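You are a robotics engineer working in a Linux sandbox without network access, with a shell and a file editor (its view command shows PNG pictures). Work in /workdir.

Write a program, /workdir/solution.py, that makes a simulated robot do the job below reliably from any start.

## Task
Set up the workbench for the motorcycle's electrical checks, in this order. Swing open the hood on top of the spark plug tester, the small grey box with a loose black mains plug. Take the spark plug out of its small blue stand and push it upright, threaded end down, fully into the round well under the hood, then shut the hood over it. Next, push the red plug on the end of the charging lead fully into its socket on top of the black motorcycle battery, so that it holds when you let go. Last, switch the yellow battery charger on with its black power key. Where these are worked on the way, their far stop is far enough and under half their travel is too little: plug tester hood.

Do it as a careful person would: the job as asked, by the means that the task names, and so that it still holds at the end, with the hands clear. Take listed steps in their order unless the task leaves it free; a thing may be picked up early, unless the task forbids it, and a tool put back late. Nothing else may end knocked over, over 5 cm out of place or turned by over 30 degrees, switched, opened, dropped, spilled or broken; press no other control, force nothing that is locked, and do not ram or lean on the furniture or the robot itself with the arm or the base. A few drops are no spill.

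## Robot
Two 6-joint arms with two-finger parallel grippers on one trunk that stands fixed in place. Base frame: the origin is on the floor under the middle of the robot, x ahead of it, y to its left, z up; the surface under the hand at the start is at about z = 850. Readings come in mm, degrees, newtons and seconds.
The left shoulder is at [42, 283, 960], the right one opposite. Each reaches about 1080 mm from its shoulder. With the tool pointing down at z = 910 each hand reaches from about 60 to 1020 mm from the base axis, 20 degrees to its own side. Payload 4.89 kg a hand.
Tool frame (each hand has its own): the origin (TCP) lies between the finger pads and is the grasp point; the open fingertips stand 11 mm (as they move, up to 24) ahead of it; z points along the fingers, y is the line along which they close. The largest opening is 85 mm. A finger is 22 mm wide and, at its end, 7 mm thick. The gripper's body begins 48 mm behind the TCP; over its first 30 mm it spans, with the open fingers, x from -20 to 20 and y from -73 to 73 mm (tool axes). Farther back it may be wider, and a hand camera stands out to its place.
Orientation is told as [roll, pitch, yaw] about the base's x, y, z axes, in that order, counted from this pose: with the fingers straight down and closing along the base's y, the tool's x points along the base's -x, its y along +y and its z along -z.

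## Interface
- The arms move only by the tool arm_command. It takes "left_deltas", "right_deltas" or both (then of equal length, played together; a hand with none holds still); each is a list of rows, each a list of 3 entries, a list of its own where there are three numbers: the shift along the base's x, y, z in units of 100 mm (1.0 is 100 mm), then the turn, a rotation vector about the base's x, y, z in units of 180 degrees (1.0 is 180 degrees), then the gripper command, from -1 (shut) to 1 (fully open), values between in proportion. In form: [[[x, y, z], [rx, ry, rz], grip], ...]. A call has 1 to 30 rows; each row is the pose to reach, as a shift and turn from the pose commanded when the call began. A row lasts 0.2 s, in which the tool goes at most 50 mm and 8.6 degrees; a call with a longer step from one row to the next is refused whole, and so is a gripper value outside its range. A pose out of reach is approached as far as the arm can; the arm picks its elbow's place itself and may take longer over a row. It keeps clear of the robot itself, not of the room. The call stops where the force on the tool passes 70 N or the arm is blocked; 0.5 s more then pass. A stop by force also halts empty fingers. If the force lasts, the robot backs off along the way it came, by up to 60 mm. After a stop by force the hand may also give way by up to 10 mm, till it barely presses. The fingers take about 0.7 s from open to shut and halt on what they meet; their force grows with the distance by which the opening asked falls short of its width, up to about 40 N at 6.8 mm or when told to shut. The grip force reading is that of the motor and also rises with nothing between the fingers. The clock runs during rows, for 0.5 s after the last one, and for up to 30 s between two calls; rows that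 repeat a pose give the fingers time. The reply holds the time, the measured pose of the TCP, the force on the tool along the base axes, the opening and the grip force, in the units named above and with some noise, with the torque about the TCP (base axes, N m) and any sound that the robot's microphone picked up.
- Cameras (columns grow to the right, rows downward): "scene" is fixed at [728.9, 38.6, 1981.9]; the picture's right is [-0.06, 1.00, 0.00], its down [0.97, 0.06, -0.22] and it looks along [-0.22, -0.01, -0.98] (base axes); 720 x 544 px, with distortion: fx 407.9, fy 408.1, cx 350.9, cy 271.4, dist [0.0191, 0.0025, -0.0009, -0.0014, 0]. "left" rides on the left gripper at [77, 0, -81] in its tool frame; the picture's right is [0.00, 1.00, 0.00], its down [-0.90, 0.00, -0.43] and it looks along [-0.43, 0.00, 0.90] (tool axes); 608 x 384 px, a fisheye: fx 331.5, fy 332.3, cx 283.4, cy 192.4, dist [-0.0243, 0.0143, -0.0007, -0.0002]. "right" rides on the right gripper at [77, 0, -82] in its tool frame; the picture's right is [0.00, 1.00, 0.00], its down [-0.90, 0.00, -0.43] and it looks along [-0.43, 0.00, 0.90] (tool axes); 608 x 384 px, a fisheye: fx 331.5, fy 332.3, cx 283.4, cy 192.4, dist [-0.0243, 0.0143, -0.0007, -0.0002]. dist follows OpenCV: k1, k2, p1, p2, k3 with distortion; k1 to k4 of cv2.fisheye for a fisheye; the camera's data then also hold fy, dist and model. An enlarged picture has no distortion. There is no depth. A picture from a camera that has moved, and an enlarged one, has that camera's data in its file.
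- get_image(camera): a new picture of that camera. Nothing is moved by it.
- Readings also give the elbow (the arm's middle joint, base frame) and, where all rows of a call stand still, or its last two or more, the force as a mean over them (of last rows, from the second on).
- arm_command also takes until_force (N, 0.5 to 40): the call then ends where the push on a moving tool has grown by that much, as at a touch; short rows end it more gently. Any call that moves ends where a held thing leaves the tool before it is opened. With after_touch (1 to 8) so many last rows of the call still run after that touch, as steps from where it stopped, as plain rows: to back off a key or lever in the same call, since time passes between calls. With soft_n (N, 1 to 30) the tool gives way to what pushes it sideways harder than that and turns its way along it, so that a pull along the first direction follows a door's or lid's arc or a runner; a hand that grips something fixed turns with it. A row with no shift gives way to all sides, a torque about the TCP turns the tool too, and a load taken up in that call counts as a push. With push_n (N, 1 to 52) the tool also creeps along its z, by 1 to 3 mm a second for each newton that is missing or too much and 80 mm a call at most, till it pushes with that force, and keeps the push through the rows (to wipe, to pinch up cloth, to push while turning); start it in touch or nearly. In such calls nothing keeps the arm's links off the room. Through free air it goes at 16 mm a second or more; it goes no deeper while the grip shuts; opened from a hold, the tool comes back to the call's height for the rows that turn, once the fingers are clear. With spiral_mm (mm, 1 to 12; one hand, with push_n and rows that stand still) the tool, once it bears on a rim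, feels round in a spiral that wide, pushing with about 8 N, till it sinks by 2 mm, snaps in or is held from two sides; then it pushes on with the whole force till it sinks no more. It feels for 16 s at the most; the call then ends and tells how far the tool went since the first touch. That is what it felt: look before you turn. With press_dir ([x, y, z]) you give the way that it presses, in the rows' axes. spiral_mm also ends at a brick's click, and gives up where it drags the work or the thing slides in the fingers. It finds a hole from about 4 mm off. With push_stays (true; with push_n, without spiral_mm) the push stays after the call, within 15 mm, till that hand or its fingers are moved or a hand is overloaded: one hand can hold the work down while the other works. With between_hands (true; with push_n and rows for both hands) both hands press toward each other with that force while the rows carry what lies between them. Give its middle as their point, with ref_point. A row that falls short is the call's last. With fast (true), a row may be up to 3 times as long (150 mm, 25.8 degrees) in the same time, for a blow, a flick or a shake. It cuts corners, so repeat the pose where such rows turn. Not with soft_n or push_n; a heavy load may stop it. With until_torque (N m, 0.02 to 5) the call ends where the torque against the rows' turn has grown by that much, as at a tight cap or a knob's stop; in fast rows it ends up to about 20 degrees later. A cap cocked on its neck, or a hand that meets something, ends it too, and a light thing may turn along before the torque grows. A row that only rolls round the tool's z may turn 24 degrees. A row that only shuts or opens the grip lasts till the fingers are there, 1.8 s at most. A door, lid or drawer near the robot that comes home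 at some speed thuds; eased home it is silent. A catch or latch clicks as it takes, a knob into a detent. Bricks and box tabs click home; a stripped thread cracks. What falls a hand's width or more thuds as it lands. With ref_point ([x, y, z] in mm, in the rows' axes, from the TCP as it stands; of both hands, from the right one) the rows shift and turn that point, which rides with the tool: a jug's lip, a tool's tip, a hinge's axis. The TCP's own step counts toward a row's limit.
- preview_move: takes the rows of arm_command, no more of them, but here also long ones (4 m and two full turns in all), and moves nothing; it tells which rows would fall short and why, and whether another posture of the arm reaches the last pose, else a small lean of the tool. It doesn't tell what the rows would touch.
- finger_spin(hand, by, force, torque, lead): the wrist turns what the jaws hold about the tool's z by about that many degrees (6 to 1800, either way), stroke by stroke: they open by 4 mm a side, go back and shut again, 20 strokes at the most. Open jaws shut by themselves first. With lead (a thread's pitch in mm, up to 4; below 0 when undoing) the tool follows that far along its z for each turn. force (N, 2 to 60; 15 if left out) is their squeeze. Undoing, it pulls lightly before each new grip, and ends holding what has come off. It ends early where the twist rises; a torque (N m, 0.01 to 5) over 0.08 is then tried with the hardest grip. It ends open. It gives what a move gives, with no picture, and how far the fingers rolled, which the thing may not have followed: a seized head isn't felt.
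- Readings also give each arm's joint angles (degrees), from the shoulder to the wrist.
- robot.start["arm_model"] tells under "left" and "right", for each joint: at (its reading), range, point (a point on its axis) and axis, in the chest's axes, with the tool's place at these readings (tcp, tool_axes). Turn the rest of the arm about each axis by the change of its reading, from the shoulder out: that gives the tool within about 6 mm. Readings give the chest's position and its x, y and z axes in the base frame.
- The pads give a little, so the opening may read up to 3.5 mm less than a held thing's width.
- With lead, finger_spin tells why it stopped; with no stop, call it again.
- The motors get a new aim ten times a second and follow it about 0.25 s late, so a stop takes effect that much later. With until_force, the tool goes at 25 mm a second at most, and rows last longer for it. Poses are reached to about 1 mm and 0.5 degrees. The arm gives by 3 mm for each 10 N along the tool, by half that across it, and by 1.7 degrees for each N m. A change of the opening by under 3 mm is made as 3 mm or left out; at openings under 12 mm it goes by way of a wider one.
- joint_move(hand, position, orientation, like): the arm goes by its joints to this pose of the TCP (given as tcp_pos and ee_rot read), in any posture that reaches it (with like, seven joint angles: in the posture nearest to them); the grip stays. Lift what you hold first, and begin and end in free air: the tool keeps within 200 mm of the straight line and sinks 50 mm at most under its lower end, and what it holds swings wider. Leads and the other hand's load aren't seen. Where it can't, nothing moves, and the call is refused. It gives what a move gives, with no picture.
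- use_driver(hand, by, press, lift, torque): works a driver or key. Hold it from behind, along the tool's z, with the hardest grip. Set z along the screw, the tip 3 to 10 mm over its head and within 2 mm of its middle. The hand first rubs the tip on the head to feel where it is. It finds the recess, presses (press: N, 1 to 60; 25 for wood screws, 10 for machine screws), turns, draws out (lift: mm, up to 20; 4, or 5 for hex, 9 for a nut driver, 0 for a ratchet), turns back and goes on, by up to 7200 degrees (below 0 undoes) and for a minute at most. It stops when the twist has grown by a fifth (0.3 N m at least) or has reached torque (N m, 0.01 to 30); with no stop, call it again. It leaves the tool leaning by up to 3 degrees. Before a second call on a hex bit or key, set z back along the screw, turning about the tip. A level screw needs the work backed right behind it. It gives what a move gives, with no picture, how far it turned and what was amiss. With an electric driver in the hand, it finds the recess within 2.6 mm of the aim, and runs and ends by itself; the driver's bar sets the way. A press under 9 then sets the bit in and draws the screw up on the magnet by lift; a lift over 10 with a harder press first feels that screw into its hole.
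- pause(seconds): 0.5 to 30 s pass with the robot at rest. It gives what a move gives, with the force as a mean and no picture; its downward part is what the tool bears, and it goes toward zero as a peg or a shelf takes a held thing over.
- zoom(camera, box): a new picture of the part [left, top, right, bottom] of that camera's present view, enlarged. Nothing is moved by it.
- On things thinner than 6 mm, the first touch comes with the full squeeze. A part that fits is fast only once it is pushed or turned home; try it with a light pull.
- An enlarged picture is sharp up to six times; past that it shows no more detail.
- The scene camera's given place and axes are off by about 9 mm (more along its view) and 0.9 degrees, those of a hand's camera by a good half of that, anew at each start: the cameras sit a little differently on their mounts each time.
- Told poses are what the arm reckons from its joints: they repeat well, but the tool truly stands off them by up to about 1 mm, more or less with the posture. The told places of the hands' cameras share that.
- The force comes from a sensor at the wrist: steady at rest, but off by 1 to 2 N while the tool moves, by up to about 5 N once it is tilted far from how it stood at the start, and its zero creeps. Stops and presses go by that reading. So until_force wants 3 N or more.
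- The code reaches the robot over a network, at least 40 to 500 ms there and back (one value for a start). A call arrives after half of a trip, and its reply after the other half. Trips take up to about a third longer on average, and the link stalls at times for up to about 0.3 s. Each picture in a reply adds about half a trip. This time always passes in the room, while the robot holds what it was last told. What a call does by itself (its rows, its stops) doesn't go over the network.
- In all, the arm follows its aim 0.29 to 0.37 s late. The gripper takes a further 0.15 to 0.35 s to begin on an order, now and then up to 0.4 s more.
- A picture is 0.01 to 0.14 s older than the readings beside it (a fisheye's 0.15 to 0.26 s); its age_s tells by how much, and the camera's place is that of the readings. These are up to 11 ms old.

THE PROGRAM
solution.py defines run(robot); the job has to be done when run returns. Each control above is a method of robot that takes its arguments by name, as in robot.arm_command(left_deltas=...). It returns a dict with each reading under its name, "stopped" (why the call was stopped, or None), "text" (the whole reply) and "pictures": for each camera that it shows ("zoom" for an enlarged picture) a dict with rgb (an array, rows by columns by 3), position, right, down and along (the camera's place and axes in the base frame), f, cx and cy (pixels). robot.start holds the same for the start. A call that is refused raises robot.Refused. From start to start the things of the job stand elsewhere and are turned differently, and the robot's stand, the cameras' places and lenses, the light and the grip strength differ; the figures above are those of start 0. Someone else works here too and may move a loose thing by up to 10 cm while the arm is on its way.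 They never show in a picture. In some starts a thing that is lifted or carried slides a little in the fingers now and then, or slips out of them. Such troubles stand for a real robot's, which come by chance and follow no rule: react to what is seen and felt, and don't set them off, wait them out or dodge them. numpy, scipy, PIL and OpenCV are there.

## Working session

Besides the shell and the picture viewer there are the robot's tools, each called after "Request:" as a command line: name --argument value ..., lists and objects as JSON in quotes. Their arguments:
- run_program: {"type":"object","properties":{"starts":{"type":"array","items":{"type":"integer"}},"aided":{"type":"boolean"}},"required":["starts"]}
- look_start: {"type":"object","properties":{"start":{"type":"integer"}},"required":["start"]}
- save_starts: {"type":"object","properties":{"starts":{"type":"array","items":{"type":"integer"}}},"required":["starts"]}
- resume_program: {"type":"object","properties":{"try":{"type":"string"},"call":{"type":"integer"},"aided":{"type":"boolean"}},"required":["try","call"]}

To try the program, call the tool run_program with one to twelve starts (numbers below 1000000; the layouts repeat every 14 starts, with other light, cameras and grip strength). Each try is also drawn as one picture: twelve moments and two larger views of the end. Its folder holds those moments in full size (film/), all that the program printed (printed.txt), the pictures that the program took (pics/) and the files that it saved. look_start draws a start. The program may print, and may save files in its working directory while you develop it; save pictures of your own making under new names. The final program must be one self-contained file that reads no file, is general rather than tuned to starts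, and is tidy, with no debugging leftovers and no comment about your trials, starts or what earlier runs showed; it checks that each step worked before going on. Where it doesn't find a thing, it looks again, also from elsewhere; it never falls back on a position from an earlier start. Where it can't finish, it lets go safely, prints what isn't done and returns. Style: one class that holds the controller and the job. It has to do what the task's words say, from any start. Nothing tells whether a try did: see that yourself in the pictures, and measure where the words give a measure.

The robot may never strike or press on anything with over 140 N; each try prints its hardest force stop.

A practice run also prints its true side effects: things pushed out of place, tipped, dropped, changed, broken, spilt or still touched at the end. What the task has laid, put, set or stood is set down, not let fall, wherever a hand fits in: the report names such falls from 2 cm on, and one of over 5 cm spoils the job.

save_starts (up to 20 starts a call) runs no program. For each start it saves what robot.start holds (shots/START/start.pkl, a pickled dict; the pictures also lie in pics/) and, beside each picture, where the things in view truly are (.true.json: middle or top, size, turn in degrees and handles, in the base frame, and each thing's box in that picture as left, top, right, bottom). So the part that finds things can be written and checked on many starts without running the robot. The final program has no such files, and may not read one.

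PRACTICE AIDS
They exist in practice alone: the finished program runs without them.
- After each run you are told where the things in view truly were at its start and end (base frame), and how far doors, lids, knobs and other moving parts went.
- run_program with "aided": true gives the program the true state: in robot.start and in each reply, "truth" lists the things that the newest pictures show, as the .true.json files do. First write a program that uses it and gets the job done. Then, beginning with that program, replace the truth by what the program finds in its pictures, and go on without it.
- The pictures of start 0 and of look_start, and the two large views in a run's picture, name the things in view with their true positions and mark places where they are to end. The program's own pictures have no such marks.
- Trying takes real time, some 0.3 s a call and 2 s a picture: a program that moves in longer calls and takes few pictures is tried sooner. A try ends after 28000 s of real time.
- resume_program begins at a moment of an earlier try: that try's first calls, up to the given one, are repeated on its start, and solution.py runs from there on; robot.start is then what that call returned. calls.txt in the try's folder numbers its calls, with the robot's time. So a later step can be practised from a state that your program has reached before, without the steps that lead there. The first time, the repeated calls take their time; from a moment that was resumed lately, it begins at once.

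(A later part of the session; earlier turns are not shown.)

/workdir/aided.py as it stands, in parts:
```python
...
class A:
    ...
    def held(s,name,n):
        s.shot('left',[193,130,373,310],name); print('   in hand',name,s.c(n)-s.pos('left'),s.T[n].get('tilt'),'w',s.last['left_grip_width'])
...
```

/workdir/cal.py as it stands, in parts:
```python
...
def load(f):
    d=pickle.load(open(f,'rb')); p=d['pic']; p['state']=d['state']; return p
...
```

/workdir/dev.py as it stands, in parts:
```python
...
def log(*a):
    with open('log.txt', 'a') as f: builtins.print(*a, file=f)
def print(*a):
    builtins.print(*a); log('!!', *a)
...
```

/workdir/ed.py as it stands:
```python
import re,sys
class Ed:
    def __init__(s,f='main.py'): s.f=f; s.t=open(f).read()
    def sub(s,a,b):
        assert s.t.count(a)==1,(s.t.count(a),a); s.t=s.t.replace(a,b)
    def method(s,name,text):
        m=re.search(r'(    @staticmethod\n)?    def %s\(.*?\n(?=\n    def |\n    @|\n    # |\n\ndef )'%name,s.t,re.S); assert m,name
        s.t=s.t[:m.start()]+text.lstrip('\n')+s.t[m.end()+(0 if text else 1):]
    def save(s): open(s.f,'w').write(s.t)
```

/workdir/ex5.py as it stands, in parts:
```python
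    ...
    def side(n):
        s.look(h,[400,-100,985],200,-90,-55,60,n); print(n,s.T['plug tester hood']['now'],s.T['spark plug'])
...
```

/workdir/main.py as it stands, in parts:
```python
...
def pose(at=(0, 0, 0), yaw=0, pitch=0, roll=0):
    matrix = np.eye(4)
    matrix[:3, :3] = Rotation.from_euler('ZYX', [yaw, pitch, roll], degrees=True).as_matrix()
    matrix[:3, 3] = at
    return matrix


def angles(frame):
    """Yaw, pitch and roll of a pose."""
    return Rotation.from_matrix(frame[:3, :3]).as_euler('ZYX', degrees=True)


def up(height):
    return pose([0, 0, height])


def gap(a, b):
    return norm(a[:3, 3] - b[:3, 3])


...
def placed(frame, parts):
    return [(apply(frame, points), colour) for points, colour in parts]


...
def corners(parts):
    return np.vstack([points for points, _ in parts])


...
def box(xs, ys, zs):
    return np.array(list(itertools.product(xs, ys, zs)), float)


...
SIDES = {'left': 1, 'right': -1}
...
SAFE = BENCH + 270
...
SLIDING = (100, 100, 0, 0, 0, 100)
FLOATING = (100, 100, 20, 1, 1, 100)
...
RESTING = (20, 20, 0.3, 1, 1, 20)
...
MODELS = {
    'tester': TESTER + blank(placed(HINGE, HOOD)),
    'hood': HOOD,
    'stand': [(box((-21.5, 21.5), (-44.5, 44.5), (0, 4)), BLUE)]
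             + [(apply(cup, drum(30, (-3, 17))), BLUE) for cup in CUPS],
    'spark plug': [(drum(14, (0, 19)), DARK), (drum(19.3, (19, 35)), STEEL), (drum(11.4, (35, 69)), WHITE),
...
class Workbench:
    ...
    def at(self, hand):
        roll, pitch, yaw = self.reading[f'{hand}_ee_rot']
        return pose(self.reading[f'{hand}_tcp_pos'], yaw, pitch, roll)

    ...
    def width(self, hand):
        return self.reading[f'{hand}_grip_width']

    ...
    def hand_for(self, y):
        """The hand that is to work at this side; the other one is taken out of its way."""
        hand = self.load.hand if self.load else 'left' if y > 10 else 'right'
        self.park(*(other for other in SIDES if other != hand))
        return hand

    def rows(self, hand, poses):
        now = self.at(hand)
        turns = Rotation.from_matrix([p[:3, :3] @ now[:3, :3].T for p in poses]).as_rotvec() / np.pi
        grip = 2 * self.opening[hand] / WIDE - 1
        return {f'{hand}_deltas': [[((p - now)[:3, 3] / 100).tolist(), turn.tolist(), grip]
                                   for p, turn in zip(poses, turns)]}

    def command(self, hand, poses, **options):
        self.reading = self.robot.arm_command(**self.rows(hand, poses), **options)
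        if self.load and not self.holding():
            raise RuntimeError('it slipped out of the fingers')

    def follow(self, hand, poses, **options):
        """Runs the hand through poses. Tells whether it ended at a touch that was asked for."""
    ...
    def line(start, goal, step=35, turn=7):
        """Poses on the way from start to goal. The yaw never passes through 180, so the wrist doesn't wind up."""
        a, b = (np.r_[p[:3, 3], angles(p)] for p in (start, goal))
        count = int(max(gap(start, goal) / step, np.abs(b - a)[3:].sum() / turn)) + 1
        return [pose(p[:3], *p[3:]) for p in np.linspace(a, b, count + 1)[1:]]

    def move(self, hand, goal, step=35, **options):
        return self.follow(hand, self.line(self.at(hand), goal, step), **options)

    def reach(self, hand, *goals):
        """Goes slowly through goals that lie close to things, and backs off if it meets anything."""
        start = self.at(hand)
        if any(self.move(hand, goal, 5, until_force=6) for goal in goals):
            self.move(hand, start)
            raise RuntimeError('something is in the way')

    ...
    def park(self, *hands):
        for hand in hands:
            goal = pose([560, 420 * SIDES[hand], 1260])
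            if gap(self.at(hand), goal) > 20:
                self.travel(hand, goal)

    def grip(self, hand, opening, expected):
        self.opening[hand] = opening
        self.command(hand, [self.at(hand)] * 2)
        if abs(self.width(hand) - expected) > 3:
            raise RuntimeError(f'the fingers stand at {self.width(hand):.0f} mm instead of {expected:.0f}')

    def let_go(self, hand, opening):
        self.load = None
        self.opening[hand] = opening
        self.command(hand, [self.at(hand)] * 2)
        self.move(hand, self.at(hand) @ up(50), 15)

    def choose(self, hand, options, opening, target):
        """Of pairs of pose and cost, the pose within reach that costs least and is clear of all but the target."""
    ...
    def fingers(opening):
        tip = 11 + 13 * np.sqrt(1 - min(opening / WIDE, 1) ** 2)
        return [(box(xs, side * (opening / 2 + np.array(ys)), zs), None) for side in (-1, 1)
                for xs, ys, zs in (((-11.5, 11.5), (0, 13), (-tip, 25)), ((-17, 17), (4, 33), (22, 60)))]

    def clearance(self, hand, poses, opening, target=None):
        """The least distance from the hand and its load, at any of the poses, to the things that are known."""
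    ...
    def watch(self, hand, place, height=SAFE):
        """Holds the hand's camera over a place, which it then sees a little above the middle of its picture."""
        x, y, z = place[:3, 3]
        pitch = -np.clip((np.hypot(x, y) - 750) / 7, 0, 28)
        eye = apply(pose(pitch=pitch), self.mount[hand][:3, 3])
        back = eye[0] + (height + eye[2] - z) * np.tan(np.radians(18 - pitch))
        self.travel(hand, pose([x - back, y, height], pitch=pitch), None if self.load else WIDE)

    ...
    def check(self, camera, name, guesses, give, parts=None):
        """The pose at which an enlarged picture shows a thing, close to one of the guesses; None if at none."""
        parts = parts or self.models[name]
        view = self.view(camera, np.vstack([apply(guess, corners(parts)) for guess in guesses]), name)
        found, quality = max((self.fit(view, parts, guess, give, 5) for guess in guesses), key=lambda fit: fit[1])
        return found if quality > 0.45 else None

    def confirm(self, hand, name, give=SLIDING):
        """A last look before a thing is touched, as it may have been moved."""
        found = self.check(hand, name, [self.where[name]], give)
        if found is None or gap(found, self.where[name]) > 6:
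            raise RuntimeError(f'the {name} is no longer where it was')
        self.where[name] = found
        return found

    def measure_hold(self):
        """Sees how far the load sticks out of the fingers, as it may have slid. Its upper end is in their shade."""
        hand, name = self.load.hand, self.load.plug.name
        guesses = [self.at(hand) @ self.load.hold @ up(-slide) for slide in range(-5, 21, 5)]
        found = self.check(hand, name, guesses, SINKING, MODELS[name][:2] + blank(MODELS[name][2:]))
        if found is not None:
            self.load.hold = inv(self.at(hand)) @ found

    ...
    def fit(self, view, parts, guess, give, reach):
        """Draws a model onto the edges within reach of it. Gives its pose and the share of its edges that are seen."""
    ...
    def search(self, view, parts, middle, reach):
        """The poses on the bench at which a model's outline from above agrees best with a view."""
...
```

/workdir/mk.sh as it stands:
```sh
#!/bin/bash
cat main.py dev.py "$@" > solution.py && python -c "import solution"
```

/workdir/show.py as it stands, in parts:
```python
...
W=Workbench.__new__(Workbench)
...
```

```bash
cd /workdir && cat runs/017_start14/log.txt | cut -c1-170
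```

```text
== #0 find the things on the bench
  v2 #10 check s tester q0.97  [375.4 -39.6 860.2] [-0.4  0.5 -0. ] err [-24.6  10.4]
 v1 spot s tester 3.6s True
  v4 #14 check s stand q0.99  [395.8 179.6 865.9] [-0.6  0.   0. ] err [-24.2   9.6]
 v3 spot s stand 4.6s True
  v6 #18 check s battery q0.77  [658.6 161.7 852.8] [-86.    0.1  -1.1] err [-23.4   6.7]
 v5 spot s battery 4.5s True
  v8 #22 check s charger q0.92  [933.2 154.5 847.2] [-0.7  1.6 -0. ] 
 v7 spot s charger 4.2s True
  v10 #26 check s charging plug q0.90  [724.   41.9 853.2] [-1.6  0.1 -0.1] 
 v9 spot s charging plug 4.6s True
  matches 15 1546
calib left [-1.6  2.9 -5.9] [-0.4 -0.3 -0.1] [0.93, 0.93]
  matches 15 852
calib right [-3.1  0.9  5.8] [0.3 0.  0.5] [0.99, 0.99]
== #65 open the tester's hood
  v24 #72 check r tester q0.96  [399.6 -49.8 850. ] [-0.  0.  0.] err [-0.4  0.2]
 v23 spot r tester 4.6s True
  v25 #77 check r tester q0.91  [399.6 -49.4 850. ] [-0.  0.  0.] err [-0.4  0.6]
  v26 #79 check r hood q0.91  [437.6 -49.4 912. ] [-0.  0. -0.] 
     hood 0.0 -0.0
  v27 #84 check r tester q0.82  [399.8 -49.7 850. ] [-0.1  0.   0. ] err [-0.2  0.3]
  v28 #96 check r tester q0.91  [399.9 -49.7 850. ] [-0.2  0.   0. ] err [-0.1  0.3]
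  v29 #98 check r hood q0.63  [437.9 -49.9 912. ] [-0.2 79.6  0. ] 
     hood 79.6 80.0
== #98 push the spark plug into the well
  v31 #105 check r tester q0.96  [399.8 -49.8 850. ] [-0.2  0.   0. ] err [-0.2  0.2]
 v30 spot r tester 3.6s True
  v32 #107 check r spark plug q0.05 NO [399.8 -49.9 910. ] [-60.7   0.3   0.2] err [ -20.2 -242.2   55. ] tilt 0
  v34 #117 check l stand q0.92  [420.5 170.3 850. ] [0.2 0.  0. ] err [0.5 0.3]
 v33 spot l stand 3.7s True
  v35 #119 check l spark plug q0.79  [420.5 192.9 855. ] [-0.6 -0.   0.1] err [ 0.5  0.8 -0. ] tilt 0
  choose left [420.5 192.9 917. ] [  0. -15.   0.] clear 20.1
  v36 #125 check l spark plug q0.73  [420.7 192.4 855. ] [-0.3 -0.1  0.1] err [ 0.7  0.3 -0. ] tilt 0
  v37 #134 check l spark plug q0.81  [366.2  -9.3 942.8] [0.5 0.4 0.3] err [ 0.4 -0.5  0.8] tilt 1
     hold [81, 81, 79, 78, 33, 17] [-0.  -0.3  0.3] before err [ 0.3 -0.   0.5] tilt 1
  v38 #136 check l tester q0.91  [400.7 -50.5 850. ] [-0.2  0.   0. ] err [ 0.7 -0.5]
  v39 #139 check l tester q0.81  [400.6 -50.3 850. ] [-0.1  0.   0. ] err [ 0.6 -0.3]
   #141 l [400.1 -50.1 973.6] [ -0.2 -15.2   0.1] F [0.7 0.4 0.4] w 12.5  stopped in row 18 (left hand): touch; the commanded pose now lies on t
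   #142 l [400.2 -50.4 973.5] [ -0.2 -15.4   0.1] F [-0.1  1.8 14.8] w 12.5 PUSH 
  v40 #147 check l tester q0.80  [400.7 -50.4 850. ] [-0.1  0.   0. ] err [ 0.7 -0.4]
  v41 #154 check l tester q0.83  [400.6 -50.3 850. ] [-0.  0.  0.] err [ 0.6 -0.3]
  v42 #156 check l spark plug q0.70  [400.4 -50.2 908.4] [30.9 -0.1 -0.1] err [ 0.3 -0.1 -1.6] tilt 0
== #156 shut the tester's hood
  v44 #166 check r tester q0.89  [400.2 -49.9 850. ] [-0.2  0.   0. ] err [0.2 0.1]
 v43 spot r tester 3.6s True
  v45 #171 check r tester q0.89  [400.1 -49.9 850. ] [-0.2  0.   0. ] err [0.1 0.1]
  v46 #173 check r hood q0.65  [438.1 -50.  912. ] [-0.2 79.6  0. ] 
     hood 79.6 80.0
  v47 #178 check r tester q0.97  [399.6 -49.7 850. ] [-0.2  0.   0. ] err [-0.4  0.3]
  v48 #190 check r tester q0.72  [400.  -49.8 850. ] [-0.1  0.   0. ] err [-1.   0.2]
  v49 #192 check r hood q0.94  [438.  -49.9 912. ] [-0.1  0.1 -0. ] 
     hood 0.1 0.1
== #192 push the charging plug into the battery
  v51 #202 check l battery q0.85  [682.5 154.7 850. ] [94.8  0.   0. ] err [ 0.5 -0.3]
 v50 spot l battery 3.7s True
  v52 #204 check l charging plug q0.14 NO [682.7 154.7 986.7] [160.   -0.1  -0. ] err [-67.3 119.7 136.7] tilt 0
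  v54 #211 check l charging plug q0.92  [750.7  34.8 850. ] [-1.1  0.   0. ] err [ 0.7 -0.2  0. ] tilt 0
 v53 spot l charging plug 4.0s True
  choose left [750.7  34.8 886. ] [-1.1  0.   0. ] clear 3.6
  v55 #217 check l charging plug q0.92  [750.6  34.8 850. ] [-1.5 -0.1 -0. ] err [ 0.6 -0.2  0. ] tilt 0
  v56 #226 check l charging plug q0.83  [ 648.8  195.9 1011.6] [-1.5  0.  -0. ] err [ 0.8 -0.1 -0.4] tilt 0
     hold [82, 81, 82, 82, 82, 20] [ 0.1  0.  -0.5] before err [ 0.6 -0.1  0.1] tilt 0
  v57 #228 check l battery q0.77  [682.6 154.6 850. ] [94.7  0.   0. ] err [ 0.6 -0.4]
  v58 #231 check l battery q0.91  [682.3 154.4 850. ] [94.9  0.   0. ] err [ 0.3 -0.6]
   #233 l [ 682.5  154.9 1020.5] [ 0.1  0.1 -1.6] F [ 0.9 -0.3 -0.4] w 24.1  stopped in row 12 (left hand): touch; the commanded pose now lies on t
   #234 l [ 682.8  154.9 1013.5] [ 0.2 -0.4 -1.6] F [-2.9  3.7 28. ] w 24.1 PUSH  heard: snap
  v59 #240 check l battery q0.89  [682.2 154.5 850. ] [94.9  0.   0. ] err [ 0.2 -0.5]
  v60 #247 check l battery q0.67  [682.4 154.1 850. ] [94.9  0.   0. ] err [ 0.4 -0.9]
  v61 #249 check l charging plug q0.73  [682.3 154.4 979.1] [-1.8 -0.  -0.5] err [ 0.3 -0.5  1.1] tilt 0
== #249 switch the charger on
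  v63 #256 check l charger q0.98  [959.4 150.2 850. ] [0.2 0.  0. ] err [-0.6  0.2]
 v62 spot l charger 3.5s True
  v64 #261 check l charger q0.96  [959.3 149.7 850. ] [0.2 0.  0. ] err [-0.7 -0.3]
  v65 lit False
  choose left [933.4 107.7 952.4] [  0. -28.   0.] clear 60.5
  v66 #269 check l charger q0.83  [959.1 149.4 850. ] [0.2 0.  0. ] err [-0.9 -0.6]
   #272 l [933.6 107.1 950.6] [  0.  -28.4   0. ] F [1.5 0.4 0.1] w 0.0  stopped in row 20 (left hand): touch; the commanded pose now lies on t heard: click
  v67 #278 check l charger q0.96  [959.1 149.7 850. ] [0.1 0.  0. ] err [-0.9 -0.3]
  v68 lit True
== #280 let go and take the hands away
!! The workbench is set up.
```

```bash
cd /workdir && cat > t8.py <<'E'
from show import *
B=[(682,155,-85),(684,176,89),(690,137,-179),(676,195,86),(705,162,91),(657,165,88),(697,158,-91),(714,168,89),(681,183,-103),(717,190,93),(678,177,-104),(685,150,-178),(665,176,87)]
W.models=dict(MODELS); W.load=None
W.models['bath']=[(box((785,1010),(-305,-55),(0,160)),None)]
for b in B:
    W.where={'battery':pose([b[0],b[1],850],b[2]),'charger':pose([960,150,850]),'bath':up(850)}
    print(b)
    for lean in (0,20,30):
        print('  ',lean,[int(W.clearance('left',[pose([750,35,850+24],s,-lean)@up(14)],40)) for s in range(-45,46,15)],end='')
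    print()
E
python t8.py
```

```text
(682, 155, -85)
   0 [-4, -4, 2, 1, -11, -9, -10]   20 [-31, -14, -6, -18, -10, -5, 6]   30 [-38, -20, -16, -20, -10, 0, 13]
(684, 176, 89)
   0 [-4, 3, 23, 6, 3, 4, 4]   20 [-30, -7, -3, -3, 3, 13, 20]   30 [-25, -6, -13, -3, 7, 20, 20]
(690, 137, -179)
   0 [-4, -4, -10, -8, -10, -7, -1]   20 [-33, -17, -16, -8, -3, 5, 17]   30 [-39, -24, -21, -9, 0, 11, 20]
(676, 195, 86)
   0 [3, 22, 38, 23, 20, 22, 21]   20 [-15, 5, 7, 14, 20, 26, 20]   30 [-23, 1, 2, 13, 24, 28, 20]
(705, 162, 91)
   0 [-4, -4, 0, -13, -11, -12, -5]   20 [-22, -8, -21, -14, -8, 0, 12]   30 [-23, -17, -24, -14, -5, 6, 18]
(657, 165, 88)
   0 [-4, -4, 14, 26, 17, 4, 6]   20 [-31, -18, 5, 2, 0, 4, 14]   30 [-39, -22, -3, -12, 0, 7, 20]
(697, 158, -91)
   0 [-4, -4, 5, -6, -11, -9, -10]   20 [-22, -10, -15, -18, -13, -4, 8]   30 [-32, -18, -24, -18, -10, 2, 14]
(714, 168, 89)
   0 [-4, -3, -4, -8, -7, -7, -2]   20 [-17, -11, -16, -8, -3, 5, 18]   30 [-19, -22, -20, -8, 0, 12, 20]
(681, 183, -103)
   0 [-4, 10, 30, 24, 10, 11, 9]   20 [-23, 0, 10, 0, 7, 12, 20]   30 [-30, -4, -4, 0, 8, 21, 20]
(717, 190, 93)
   0 [-1, 15, 11, 12, 10, 12, 18]   20 [-1, 0, 3, 11, 17, 26, 20]   30 [-9, -8, -1, 11, 21, 28, 20]
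(678, 177, -104)
   0 [-4, 3, 28, 27, 12, 8, 10]   20 [-30, -3, 12, -3, 1, 7, 20]   30 [-34, -6, -1, -5, 2, 13, 20]
(685, 150, -178)
   0 [-4, 8, 3, 4, 3, 5, 11]   20 [-27, -8, -4, 4, 10, 18, 20]   30 [-39, -14, -9, 3, 12, 24, 20]
(665, 176, 87)
   0 [-4, 3, 25, 27, 11, 12, 10]   20 [-31, -9, 14, -1, 6, 11, 20]   30 [-39, -14, 0, -1, 6, 18, 20]
```

```bash
cd /workdir && cp main.py main_v1.py && python - <<'E'
from ed import Ed
e=Ed()
e.sub('''def rounded(''','''def lattice(points, spacing=12):
    """A grid that fills the box round the points."""
    return box(*(np.linspace(min(c), max(c), int(np.ptp(c) / spacing) + 2) for c in points.T))


def rounded(''')
e.sub('''BENCH = 850
''','''SHOULDER, WRIST, ARM = (42, 283, 960), (0, 0, 290), 885
BENCH = 850
''')
e.method('travel','''
    def ceiling(self, hand, frame):
        """The greatest height to which the arm can lift the hand from a pose."""
        x, y, z = apply(frame, WRIST) - np.multiply(SHOULDER, [1, SIDES[hand], 1])
        return frame[2, 3] - z + np.sqrt(max(ARM ** 2 - x ** 2 - y ** 2, 0))

    def travel(self, hand, goal, opening=None, height=SAFE):
        """Goes up to height, or higher if known things are in the way, then across and down to the goal."""
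        start = self.at(hand)
        if norm((goal - start)[:2, 3]) < 30 and alike(goal, start):
            height = BENCH
        for level in range(int(np.clip(goal[2, 3], height, SAFE)), SAFE + 200, 20):
            way = [up(max(min(level, self.ceiling(hand, p)) - p[2, 3], 0)) @ p
                   for p in [start] + self.line(start, goal)]
            if self.clearance(hand, way, self.width(hand)) > 12:
                break
        self.move(hand, way[0])
        self.opening[hand] = self.opening[hand] if opening is None else opening
        self.follow(hand, [p for leg in zip(way, way[1:]) for p in self.line(*leg, 48, 8)])
        if gap(way[-1], goal) > 1:
            self.reach(hand, goal)
''')
e.sub('''def apply(frame''','''def alike(a, b):
    """Whether two poses are turned much the same way."""
    return np.allclose(a[:3, :3], b[:3, :3], atol=0.2)


def apply(frame''')
e.sub('''            self.move(hand, start)
            raise''','''            self.blocked.append(self.at(hand))
            self.move(hand, start)
            raise''')
e.sub('''        self.where = {}
''','''        self.where = {}
        self.blocked = []
''')
e.sub('''            goal, cost = option
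''','''            goal, cost = option
            cost += sum(20 for other in self.blocked if alike(goal, other) and norm((goal - other)[:2, 3]) < 30)
''')
e.sub('''        points = np.unique(np.vstack([((p[:, None] + p) / 2).reshape(-1, 3) for p in parts]), axis=0)
''','''        points = np.vstack([lattice(part) for part in parts])
''')
e.save()
E
cat > exreach.py <<'E'


class Reach(Dev):
    def run(s):
        s.park(*SIDES)
        for hand in SIDES:
            s.hand_for(100 * SIDES[hand]); s.watch(hand, pose([420, 100, BENCH]))
            for x, y in ((420, 200), (340, 120), (420, 80), (500, 60), (330, 0)):
                out = ''
                for lean in (45, 60):
                    for yaw in range(-165, 180, 30):
                        goal = pose([x, y, BENCH + 11], yaw, 95) @ pose([0, 0, 52], 0, -lean) @ pose([-6.5, 0, 19])
                        top = up(SAFE - goal[2, 3]) @ goal
                        way = s.line(s.at(hand), top, 200, 30) + [goal]
                        t = s.robot.preview_move(**s.rows(hand, way))['text']
                        out += 'x' if 'fall short' in t else '.'
                        if 'fall short' in t: last = t
                    out += ' '
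                log(hand, x, y, out, last[:300] if 'x' in out else '')
Dev = Reach
E
./mk.sh exreach.py
```

```text
(no output)
```

Request:
run_program --starts '[1]' --aided true

```text
start 1: the program ran to its end; ended at 49 s after 250 calls; force stops 0; side effects: none; picture: runs/018_start1/film.png
truly, at the start (base frame, mm): plug tester hood middle [385.0, -50.0, 973.0], turned to -0.0 degrees (shut 0.0, open 80.0); spark plug middle [420.0, 193.0, 896.0], turned -90.0 degrees; plug tester well top [400.0, -50.0, 910.0], turned -90.0 degrees; motorcycle battery middle [684.0, 176.0, 921.0], turned 89.0 degrees; charger power key middle [935.0, 108.0, 924.0], slid to -0.0 (shut 0.0, open 2.0); plug test key middle [310.0, -99.0, 911.0], slid to -0.0 (shut 0.0, open 2.0); spark plug tester plug middle [440.0, -200.0, 871.0], turned -90.0 degrees; spark plug tester middle [364.0, -50.0, 889.0], turned -90.0 degrees; spark plug tester cord middle [391.0, -159.0, 868.0]; sponge middle [530.0, -205.0, 866.0]; wire brush middle [625.0, -110.0, 870.0], turned -90.0 degrees; float bowl middle [700.0, -178.0, 867.0], turned -80.0 degrees; front sprocket middle [700.0, -70.0, 854.0], turned -90.0 degrees; spark plug stand middle [420.0, 170.0, 861.0], turned -90.0 degrees; copper paste tin middle [525.0, 260.0, 863.0], turned -90.0 degrees; spanner middle [580.0, 120.0, 854.0], turned -90.0 degrees
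truly, at the end (base frame, mm): plug tester hood middle [385.0, -50.0, 973.0], turned to -0.0 degrees (shut 0.0, open 80.0); spark plug middle [420.0, 193.0, 896.0], turned -90.0 degrees; plug tester well top [400.0, -50.0, 910.0], turned -90.0 degrees; motorcycle battery middle [684.0, 176.0, 921.0], turned 89.0 degrees; charger power key middle [935.0, 108.0, 924.0], slid to -0.0 (shut 0.0, open 2.0); spark plug stand middle [420.0, 170.0, 861.0], turned -90.0 degrees; spark plug tester middle [364.0, -50.0, 889.0], turned -90.0 degrees; plug test key middle [310.0, -99.0, 911.0], slid to -0.0 (shut 0.0, open 2.0); spanner middle [580.0, 120.0, 854.0], turned -90.0 degrees; copper paste tin middle [525.0, 260.0, 863.0], turned -90.0 degrees; spark plug tester cord middle [391.0, -159.0, 868.0]; spark plug tester plug middle [440.0, -200.0, 871.0], turned -90.0 degrees; bronze bush middle [720.0, 350.0, 890.0], slid to 0.0 (shut 0.0, open 26.0); press ram middle [910.0, 390.0, 1045.0], slid to 0.0 (shut 0.0, open 36.0); radiator cap middle [635.0, 330.0, 856.0], turned -90.0 degrees; wire brush middle [625.0, -110.0, 870.0], turned -90.0 degrees
truly, parts that move: plug tester hood turns from 0 (shut) to 80 (open) degrees: -0 at the start, -0 to -0 on the way, -0 at the end; charger power key slides from 0 (shut) to 2 (open) mm: -0 at the start, -0 to -0 on the way, -0 at the end; plug test key slides from 0 (shut) to 2 (open) mm: -0 at the start, -0 to -0 on the way, -0 at the end; bronze bush slides from 0 (shut) to 26 (open) mm: 0 at the start, 0 to 0 on the way, 0 at the end; press ram slides from 0 (shut) to 36 (open) mm: 0 at the start, 0 to 0 on the way, 0 at the end; press lever turns from 0 (shut) to 114 (open) degrees: 0 at the start, 0 to 0 on the way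, 0 at the end
```

```bash
cd /workdir && cat $(ls -d runs/* | tail -1)/log.txt
```

```text
left 420 200 ..........xx ..........xx  left hand would fall short: row 8 (row 8: the arm would meet the robot's body; short by 49.0 mm and 0.0 degrees; another posture of the arm reaches the last pose)
left 340 120 .........xxx ..........xx  left hand would fall short: row 7, 8 (row 7: joint 6 at its end (1 is at the shoulder); short by 12.0 mm and 18.0 degrees; another posture of the arm reaches the last pose)
left 420 80 ..........xx ...........x  left hand would fall short: row 7, 8 (row 7: joint 6 at its end (1 is at the shoulder); short by 4.0 mm and 18.0 degrees; another posture of the arm reaches the last pose)
left 500 60 ....xx.....x ...........x  left hand would fall short: row 7, 8 (row 7: joint 6 at its end (1 is at the shoulder); short by 6.0 mm and 16.0 degrees; another posture of the arm reaches the last pose)
left 330 0 .x.........x ...........x  left hand would fall short: row 6, 7, 8 (row 6: joint 6 at its end (1 is at the shoulder); short by 7.0 mm and 7.0 degrees; another posture of the arm reaches the last pose)
right 420 200 xx....xxxxxx xx....xxxx.x  right hand would fall short: row 7, 8 (row 7: the arm would meet the other arm; short by 10.0 mm and 14.0 degrees; another posture of the arm reaches the last pose)
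right 340 120 xx.....xx.xx xx........xx  right hand would fall short: row 6, 7, 8 (row 6: the arm would meet the other arm; short by 8.0 mm and 14.0 degrees; another posture of the arm reaches the last pose)
right 420 80 x.....xxx..x x......x....  right hand would fall short: row 3 (row 3: joint 3 at its end (1 is at the shoulder); short by 6.0 mm and 3.0 degrees; another posture of the arm reaches the last pose)
right 500 60 x.....xxxx.. x.....xxx...  right hand would fall short: row 4 (row 4: joint 3 at its end (1 is at the shoulder); short by 22.0 mm and 13.0 degrees; another posture of the arm reaches the last pose)
right 330 0 x.........x. x...........  right hand would fall short: row 6, 7, 8 (row 6: joint 6 at its end (1 is at the shoulder); short by 10.0 mm and 11.0 degrees; another posture of the arm reaches the last pose)
```

```bash
cd /workdir && python - <<'E'
from ed import Ed
e=Ed()
e.method('travel','''
    def route(self, hand, goal, height=SAFE):
        """Poses from over the hand to over the goal: at height, or higher if known things are in the way."""
        start = self.at(hand)
        if norm((goal - start)[:2, 3]) < 30 and alike(goal, start):
            height = BENCH
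        for level in range(int(np.clip(goal[2, 3], height, SAFE)), SAFE + 200, 20):
            way = [up(max(min(level, self.ceiling(hand, p)) - p[2, 3], 0)) @ p
                   for p in [start] + self.line(start, goal)]
            if self.clearance(hand, way, self.width(hand)) > 12:
                break
        return way

    def travel(self, hand, goal, opening=None, height=SAFE):
        way = self.route(hand, goal, height)
        self.move(hand, way[0])
        self.opening[hand] = self.opening[hand] if opening is None else opening
        self.follow(hand, [p for leg in zip(way, way[1:]) for p in self.line(*leg, 45, 8)])
        if gap(way[-1], goal) > 1:
            self.reach(hand, goal)
''')
e.sub('''            way = self.line(self.at(hand), up(80) @ goal, 200, 30) + [goal]
''','''            way = self.route(hand, goal)[::3] + [goal]
''')
e.sub('''        if self.load and not self.holding():
            raise RuntimeError''','''        if self.load and not self.holding():
            raise RuntimeError''')
e.method('holding','''
    def holding(self):
        """Whether a plug is in the fingers. One that has gone will be looked for under the hand."""
        if self.load and self.width(self.load.hand) < self.load.plug.width - 4:
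            self.where[self.load.plug.name] = pose([*self.at(self.load.hand)[:2, 3], BENCH])
            self.load = None
        return self.load is not None
''')
e.sub('''# Rim and seat are heights of the plug's foot in its holder; grip is the height over the foot at which it is held.
SPARK_PLUG = SimpleNamespace(name='spark plug', holder='tester', rim=77, seat=60, width=11.4, grip=62, lean=15,
                             push=15, pull=0)
CHARGING_PLUG = SimpleNamespace(name='charging plug', holder='battery', rim=137, seat=127.7, width=23.6, grip=36,
                                lean=0, push=30, pull=4)
''','''# A loose plug may come to rest on the bench or on top of its holder, the spark plug on its side.
RESTS = {'spark plug': [pose([-41, 0, level + 12], pitch=95) for level in (0, 60)], 'charging plug': [up(0), up(125)]}

# Rim and seat are heights over the bench of a plug's foot as it enters its holder and as it sits there.
SPARK_PLUG = SimpleNamespace(name='spark plug', holder='tester', rim=77, seat=60, width=11.4, push=15, pull=0)
CHARGING_PLUG = SimpleNamespace(name='charging plug', holder='battery', rim=137, seat=127.7, width=23.6, push=30,
                                pull=4)
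''')
e.method('pick','''
    @staticmethod
    def grasps(plug, found):
        """Poses of the hand that hold a plug and leave its foot and lead free, each with a cost."""
        def grasp(height, spin, lean, corner=0):
            return found @ pose([0, 0, height], spin, -lean) @ pose([-corner, 0, 19])

        if found[2, 2] < 0.7:
            return [(grasp(52, 0, lean, 6.5), lean / 10) for lean in (45, 60)]
        if plug is SPARK_PLUG:
            return [(grasp(44, yaw - angles(found)[0], 15), abs(yaw) / 10) for yaw in range(-90, 91, 15)]
        return [(grasp(18 + lean / 7, spin + half, lean), (abs(spin) + lean) / 10)
                for spin in range(-45, 46, 15) for half in (0, 180) for lean in (0, 30)]

    def pick(self, plug, found):
        hand = self.hand_for((found[1, 3] + self.where[plug.holder][1, 3]) / 2)
        self.where[plug.name] = found
        opening = plug.width / 2 + 28
        grasp = self.choose(hand, self.grasps(plug, found), opening, plug.name)
        self.travel(hand, up(50) @ grasp, opening)
        shift = pose((self.confirm(hand, plug.name, RESTING) - found)[:3, 3])
        self.reach(hand, up(50) @ shift @ grasp, shift @ grasp)
        try:
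            self.grip(hand, 0, plug.width)
        except RuntimeError:
            self.let_go(hand, opening)
            raise
        self.load = SimpleNamespace(hand=hand, plug=plug, hold=inv(self.at(hand)) @ shift @ found, origin=self.at(hand))
''')
e.method('carry','''
    def carry(self):
        """Brings the held plug upright over its holder. The hand faces the tester, and doesn't twist a lead."""
        hand, plug = self.load.hand, self.load.plug
        yaw = angles(self.where[plug.holder] if plug is SPARK_PLUG else self.at(hand))[0]

        def over(*offset):
            upright = inv(self.load.hold)
            rim = pose(apply(self.where[plug.holder], [0, 0, plug.rim]), yaw)
            return rim @ pose(offset, -angles(upright)[0]) @ upright

        self.move(hand, up(25) @ self.at(hand), 8)
        self.travel(hand, over(-35, 40 * SIDES[hand], 25), height=BENCH)
        self.measure_hold()
        self.confirm(hand, plug.holder)
        self.reach(hand, over(0, 0, 20))
        self.confirm(hand, plug.holder)
        self.reach(hand, over(0, 0, 15))
''')
e.sub('''                self.watch(hand, up(corners(self.models[name])[:, 2].max() / 2) @ guess)
''','''                points = apply(guess, corners(self.models[name]))
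                self.watch(hand, pose([*guess[:2, 3], (points[:, 2].min() + points[:, 2].max()) / 2]))
''')
e.method('spot','''
    def spot(self, camera, name, middle, reach):
        """The pose of a thing that rests within reach of middle, or None if the camera doesn't show it there."""
        parts, rests = self.models[name], RESTS.get(name, [up(0)])
        span = reach + np.abs(corners(placed(rests[0], parts))[:, :2]).max()
        view = self.view(camera, box((-span, span), (-span, span), [BENCH]) + [*middle, 0])
        fits = [self.fit(view, parts, guess @ rest, SLIDING, 10)
                for rest in rests for guess in self.search(view, placed(rest, parts), middle, reach)]
        for guess, quality in sorted(fits, key=lambda fit: -fit[1]):
            if quality < 0.3:
                break
            found = self.check(camera, name, [guess], SLIDING if camera in SIDES else FLOATING)
            if found is not None:
                return found
        return None
''')
e.save()
E
cat > exfault.py <<'E'


class Fault(Dev):
    """Lets each plug slip out once, somewhere on its way."""
    which = ('spark plug', 'charging plug')
    def __init__(s, robot):
        super().__init__(robot); s.rng = np.random.default_rng(int(abs(s.lens['scene']['position'][0]) * 10)); s.todo = list(s.which)
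    def travel(s, hand, goal, opening=None, height=SAFE):
        if s.load and s.load.plug.name in s.todo:
            name = s.load.plug.name; s.todo.remove(name)
            way = s.route(hand, goal, height); first = s.line(s.at(hand), way[0], 20)
            way = first + [p for leg in zip(way, way[1:]) for p in s.line(*leg, 45, 8)]
            i = s.rng.integers(1, len(way)); rows = s.rows(hand, way[:i + 3] + way[:i + 3][-1:] * 3)
            for r in rows[hand + '_deltas'][max(i - 2, 0):]: r[2] = -0.1
            s.reading = s.robot.arm_command(**rows); log('DROP', name, 'row', i, len(way), way[i][:3, 3] - [0, 0, BENCH])
            s.command(hand, [s.at(hand)] * 2)
        super().travel(hand, goal, opening, height)
Dev = Fault
E
./mk.sh exfault.py
```

```text
(no output)
```

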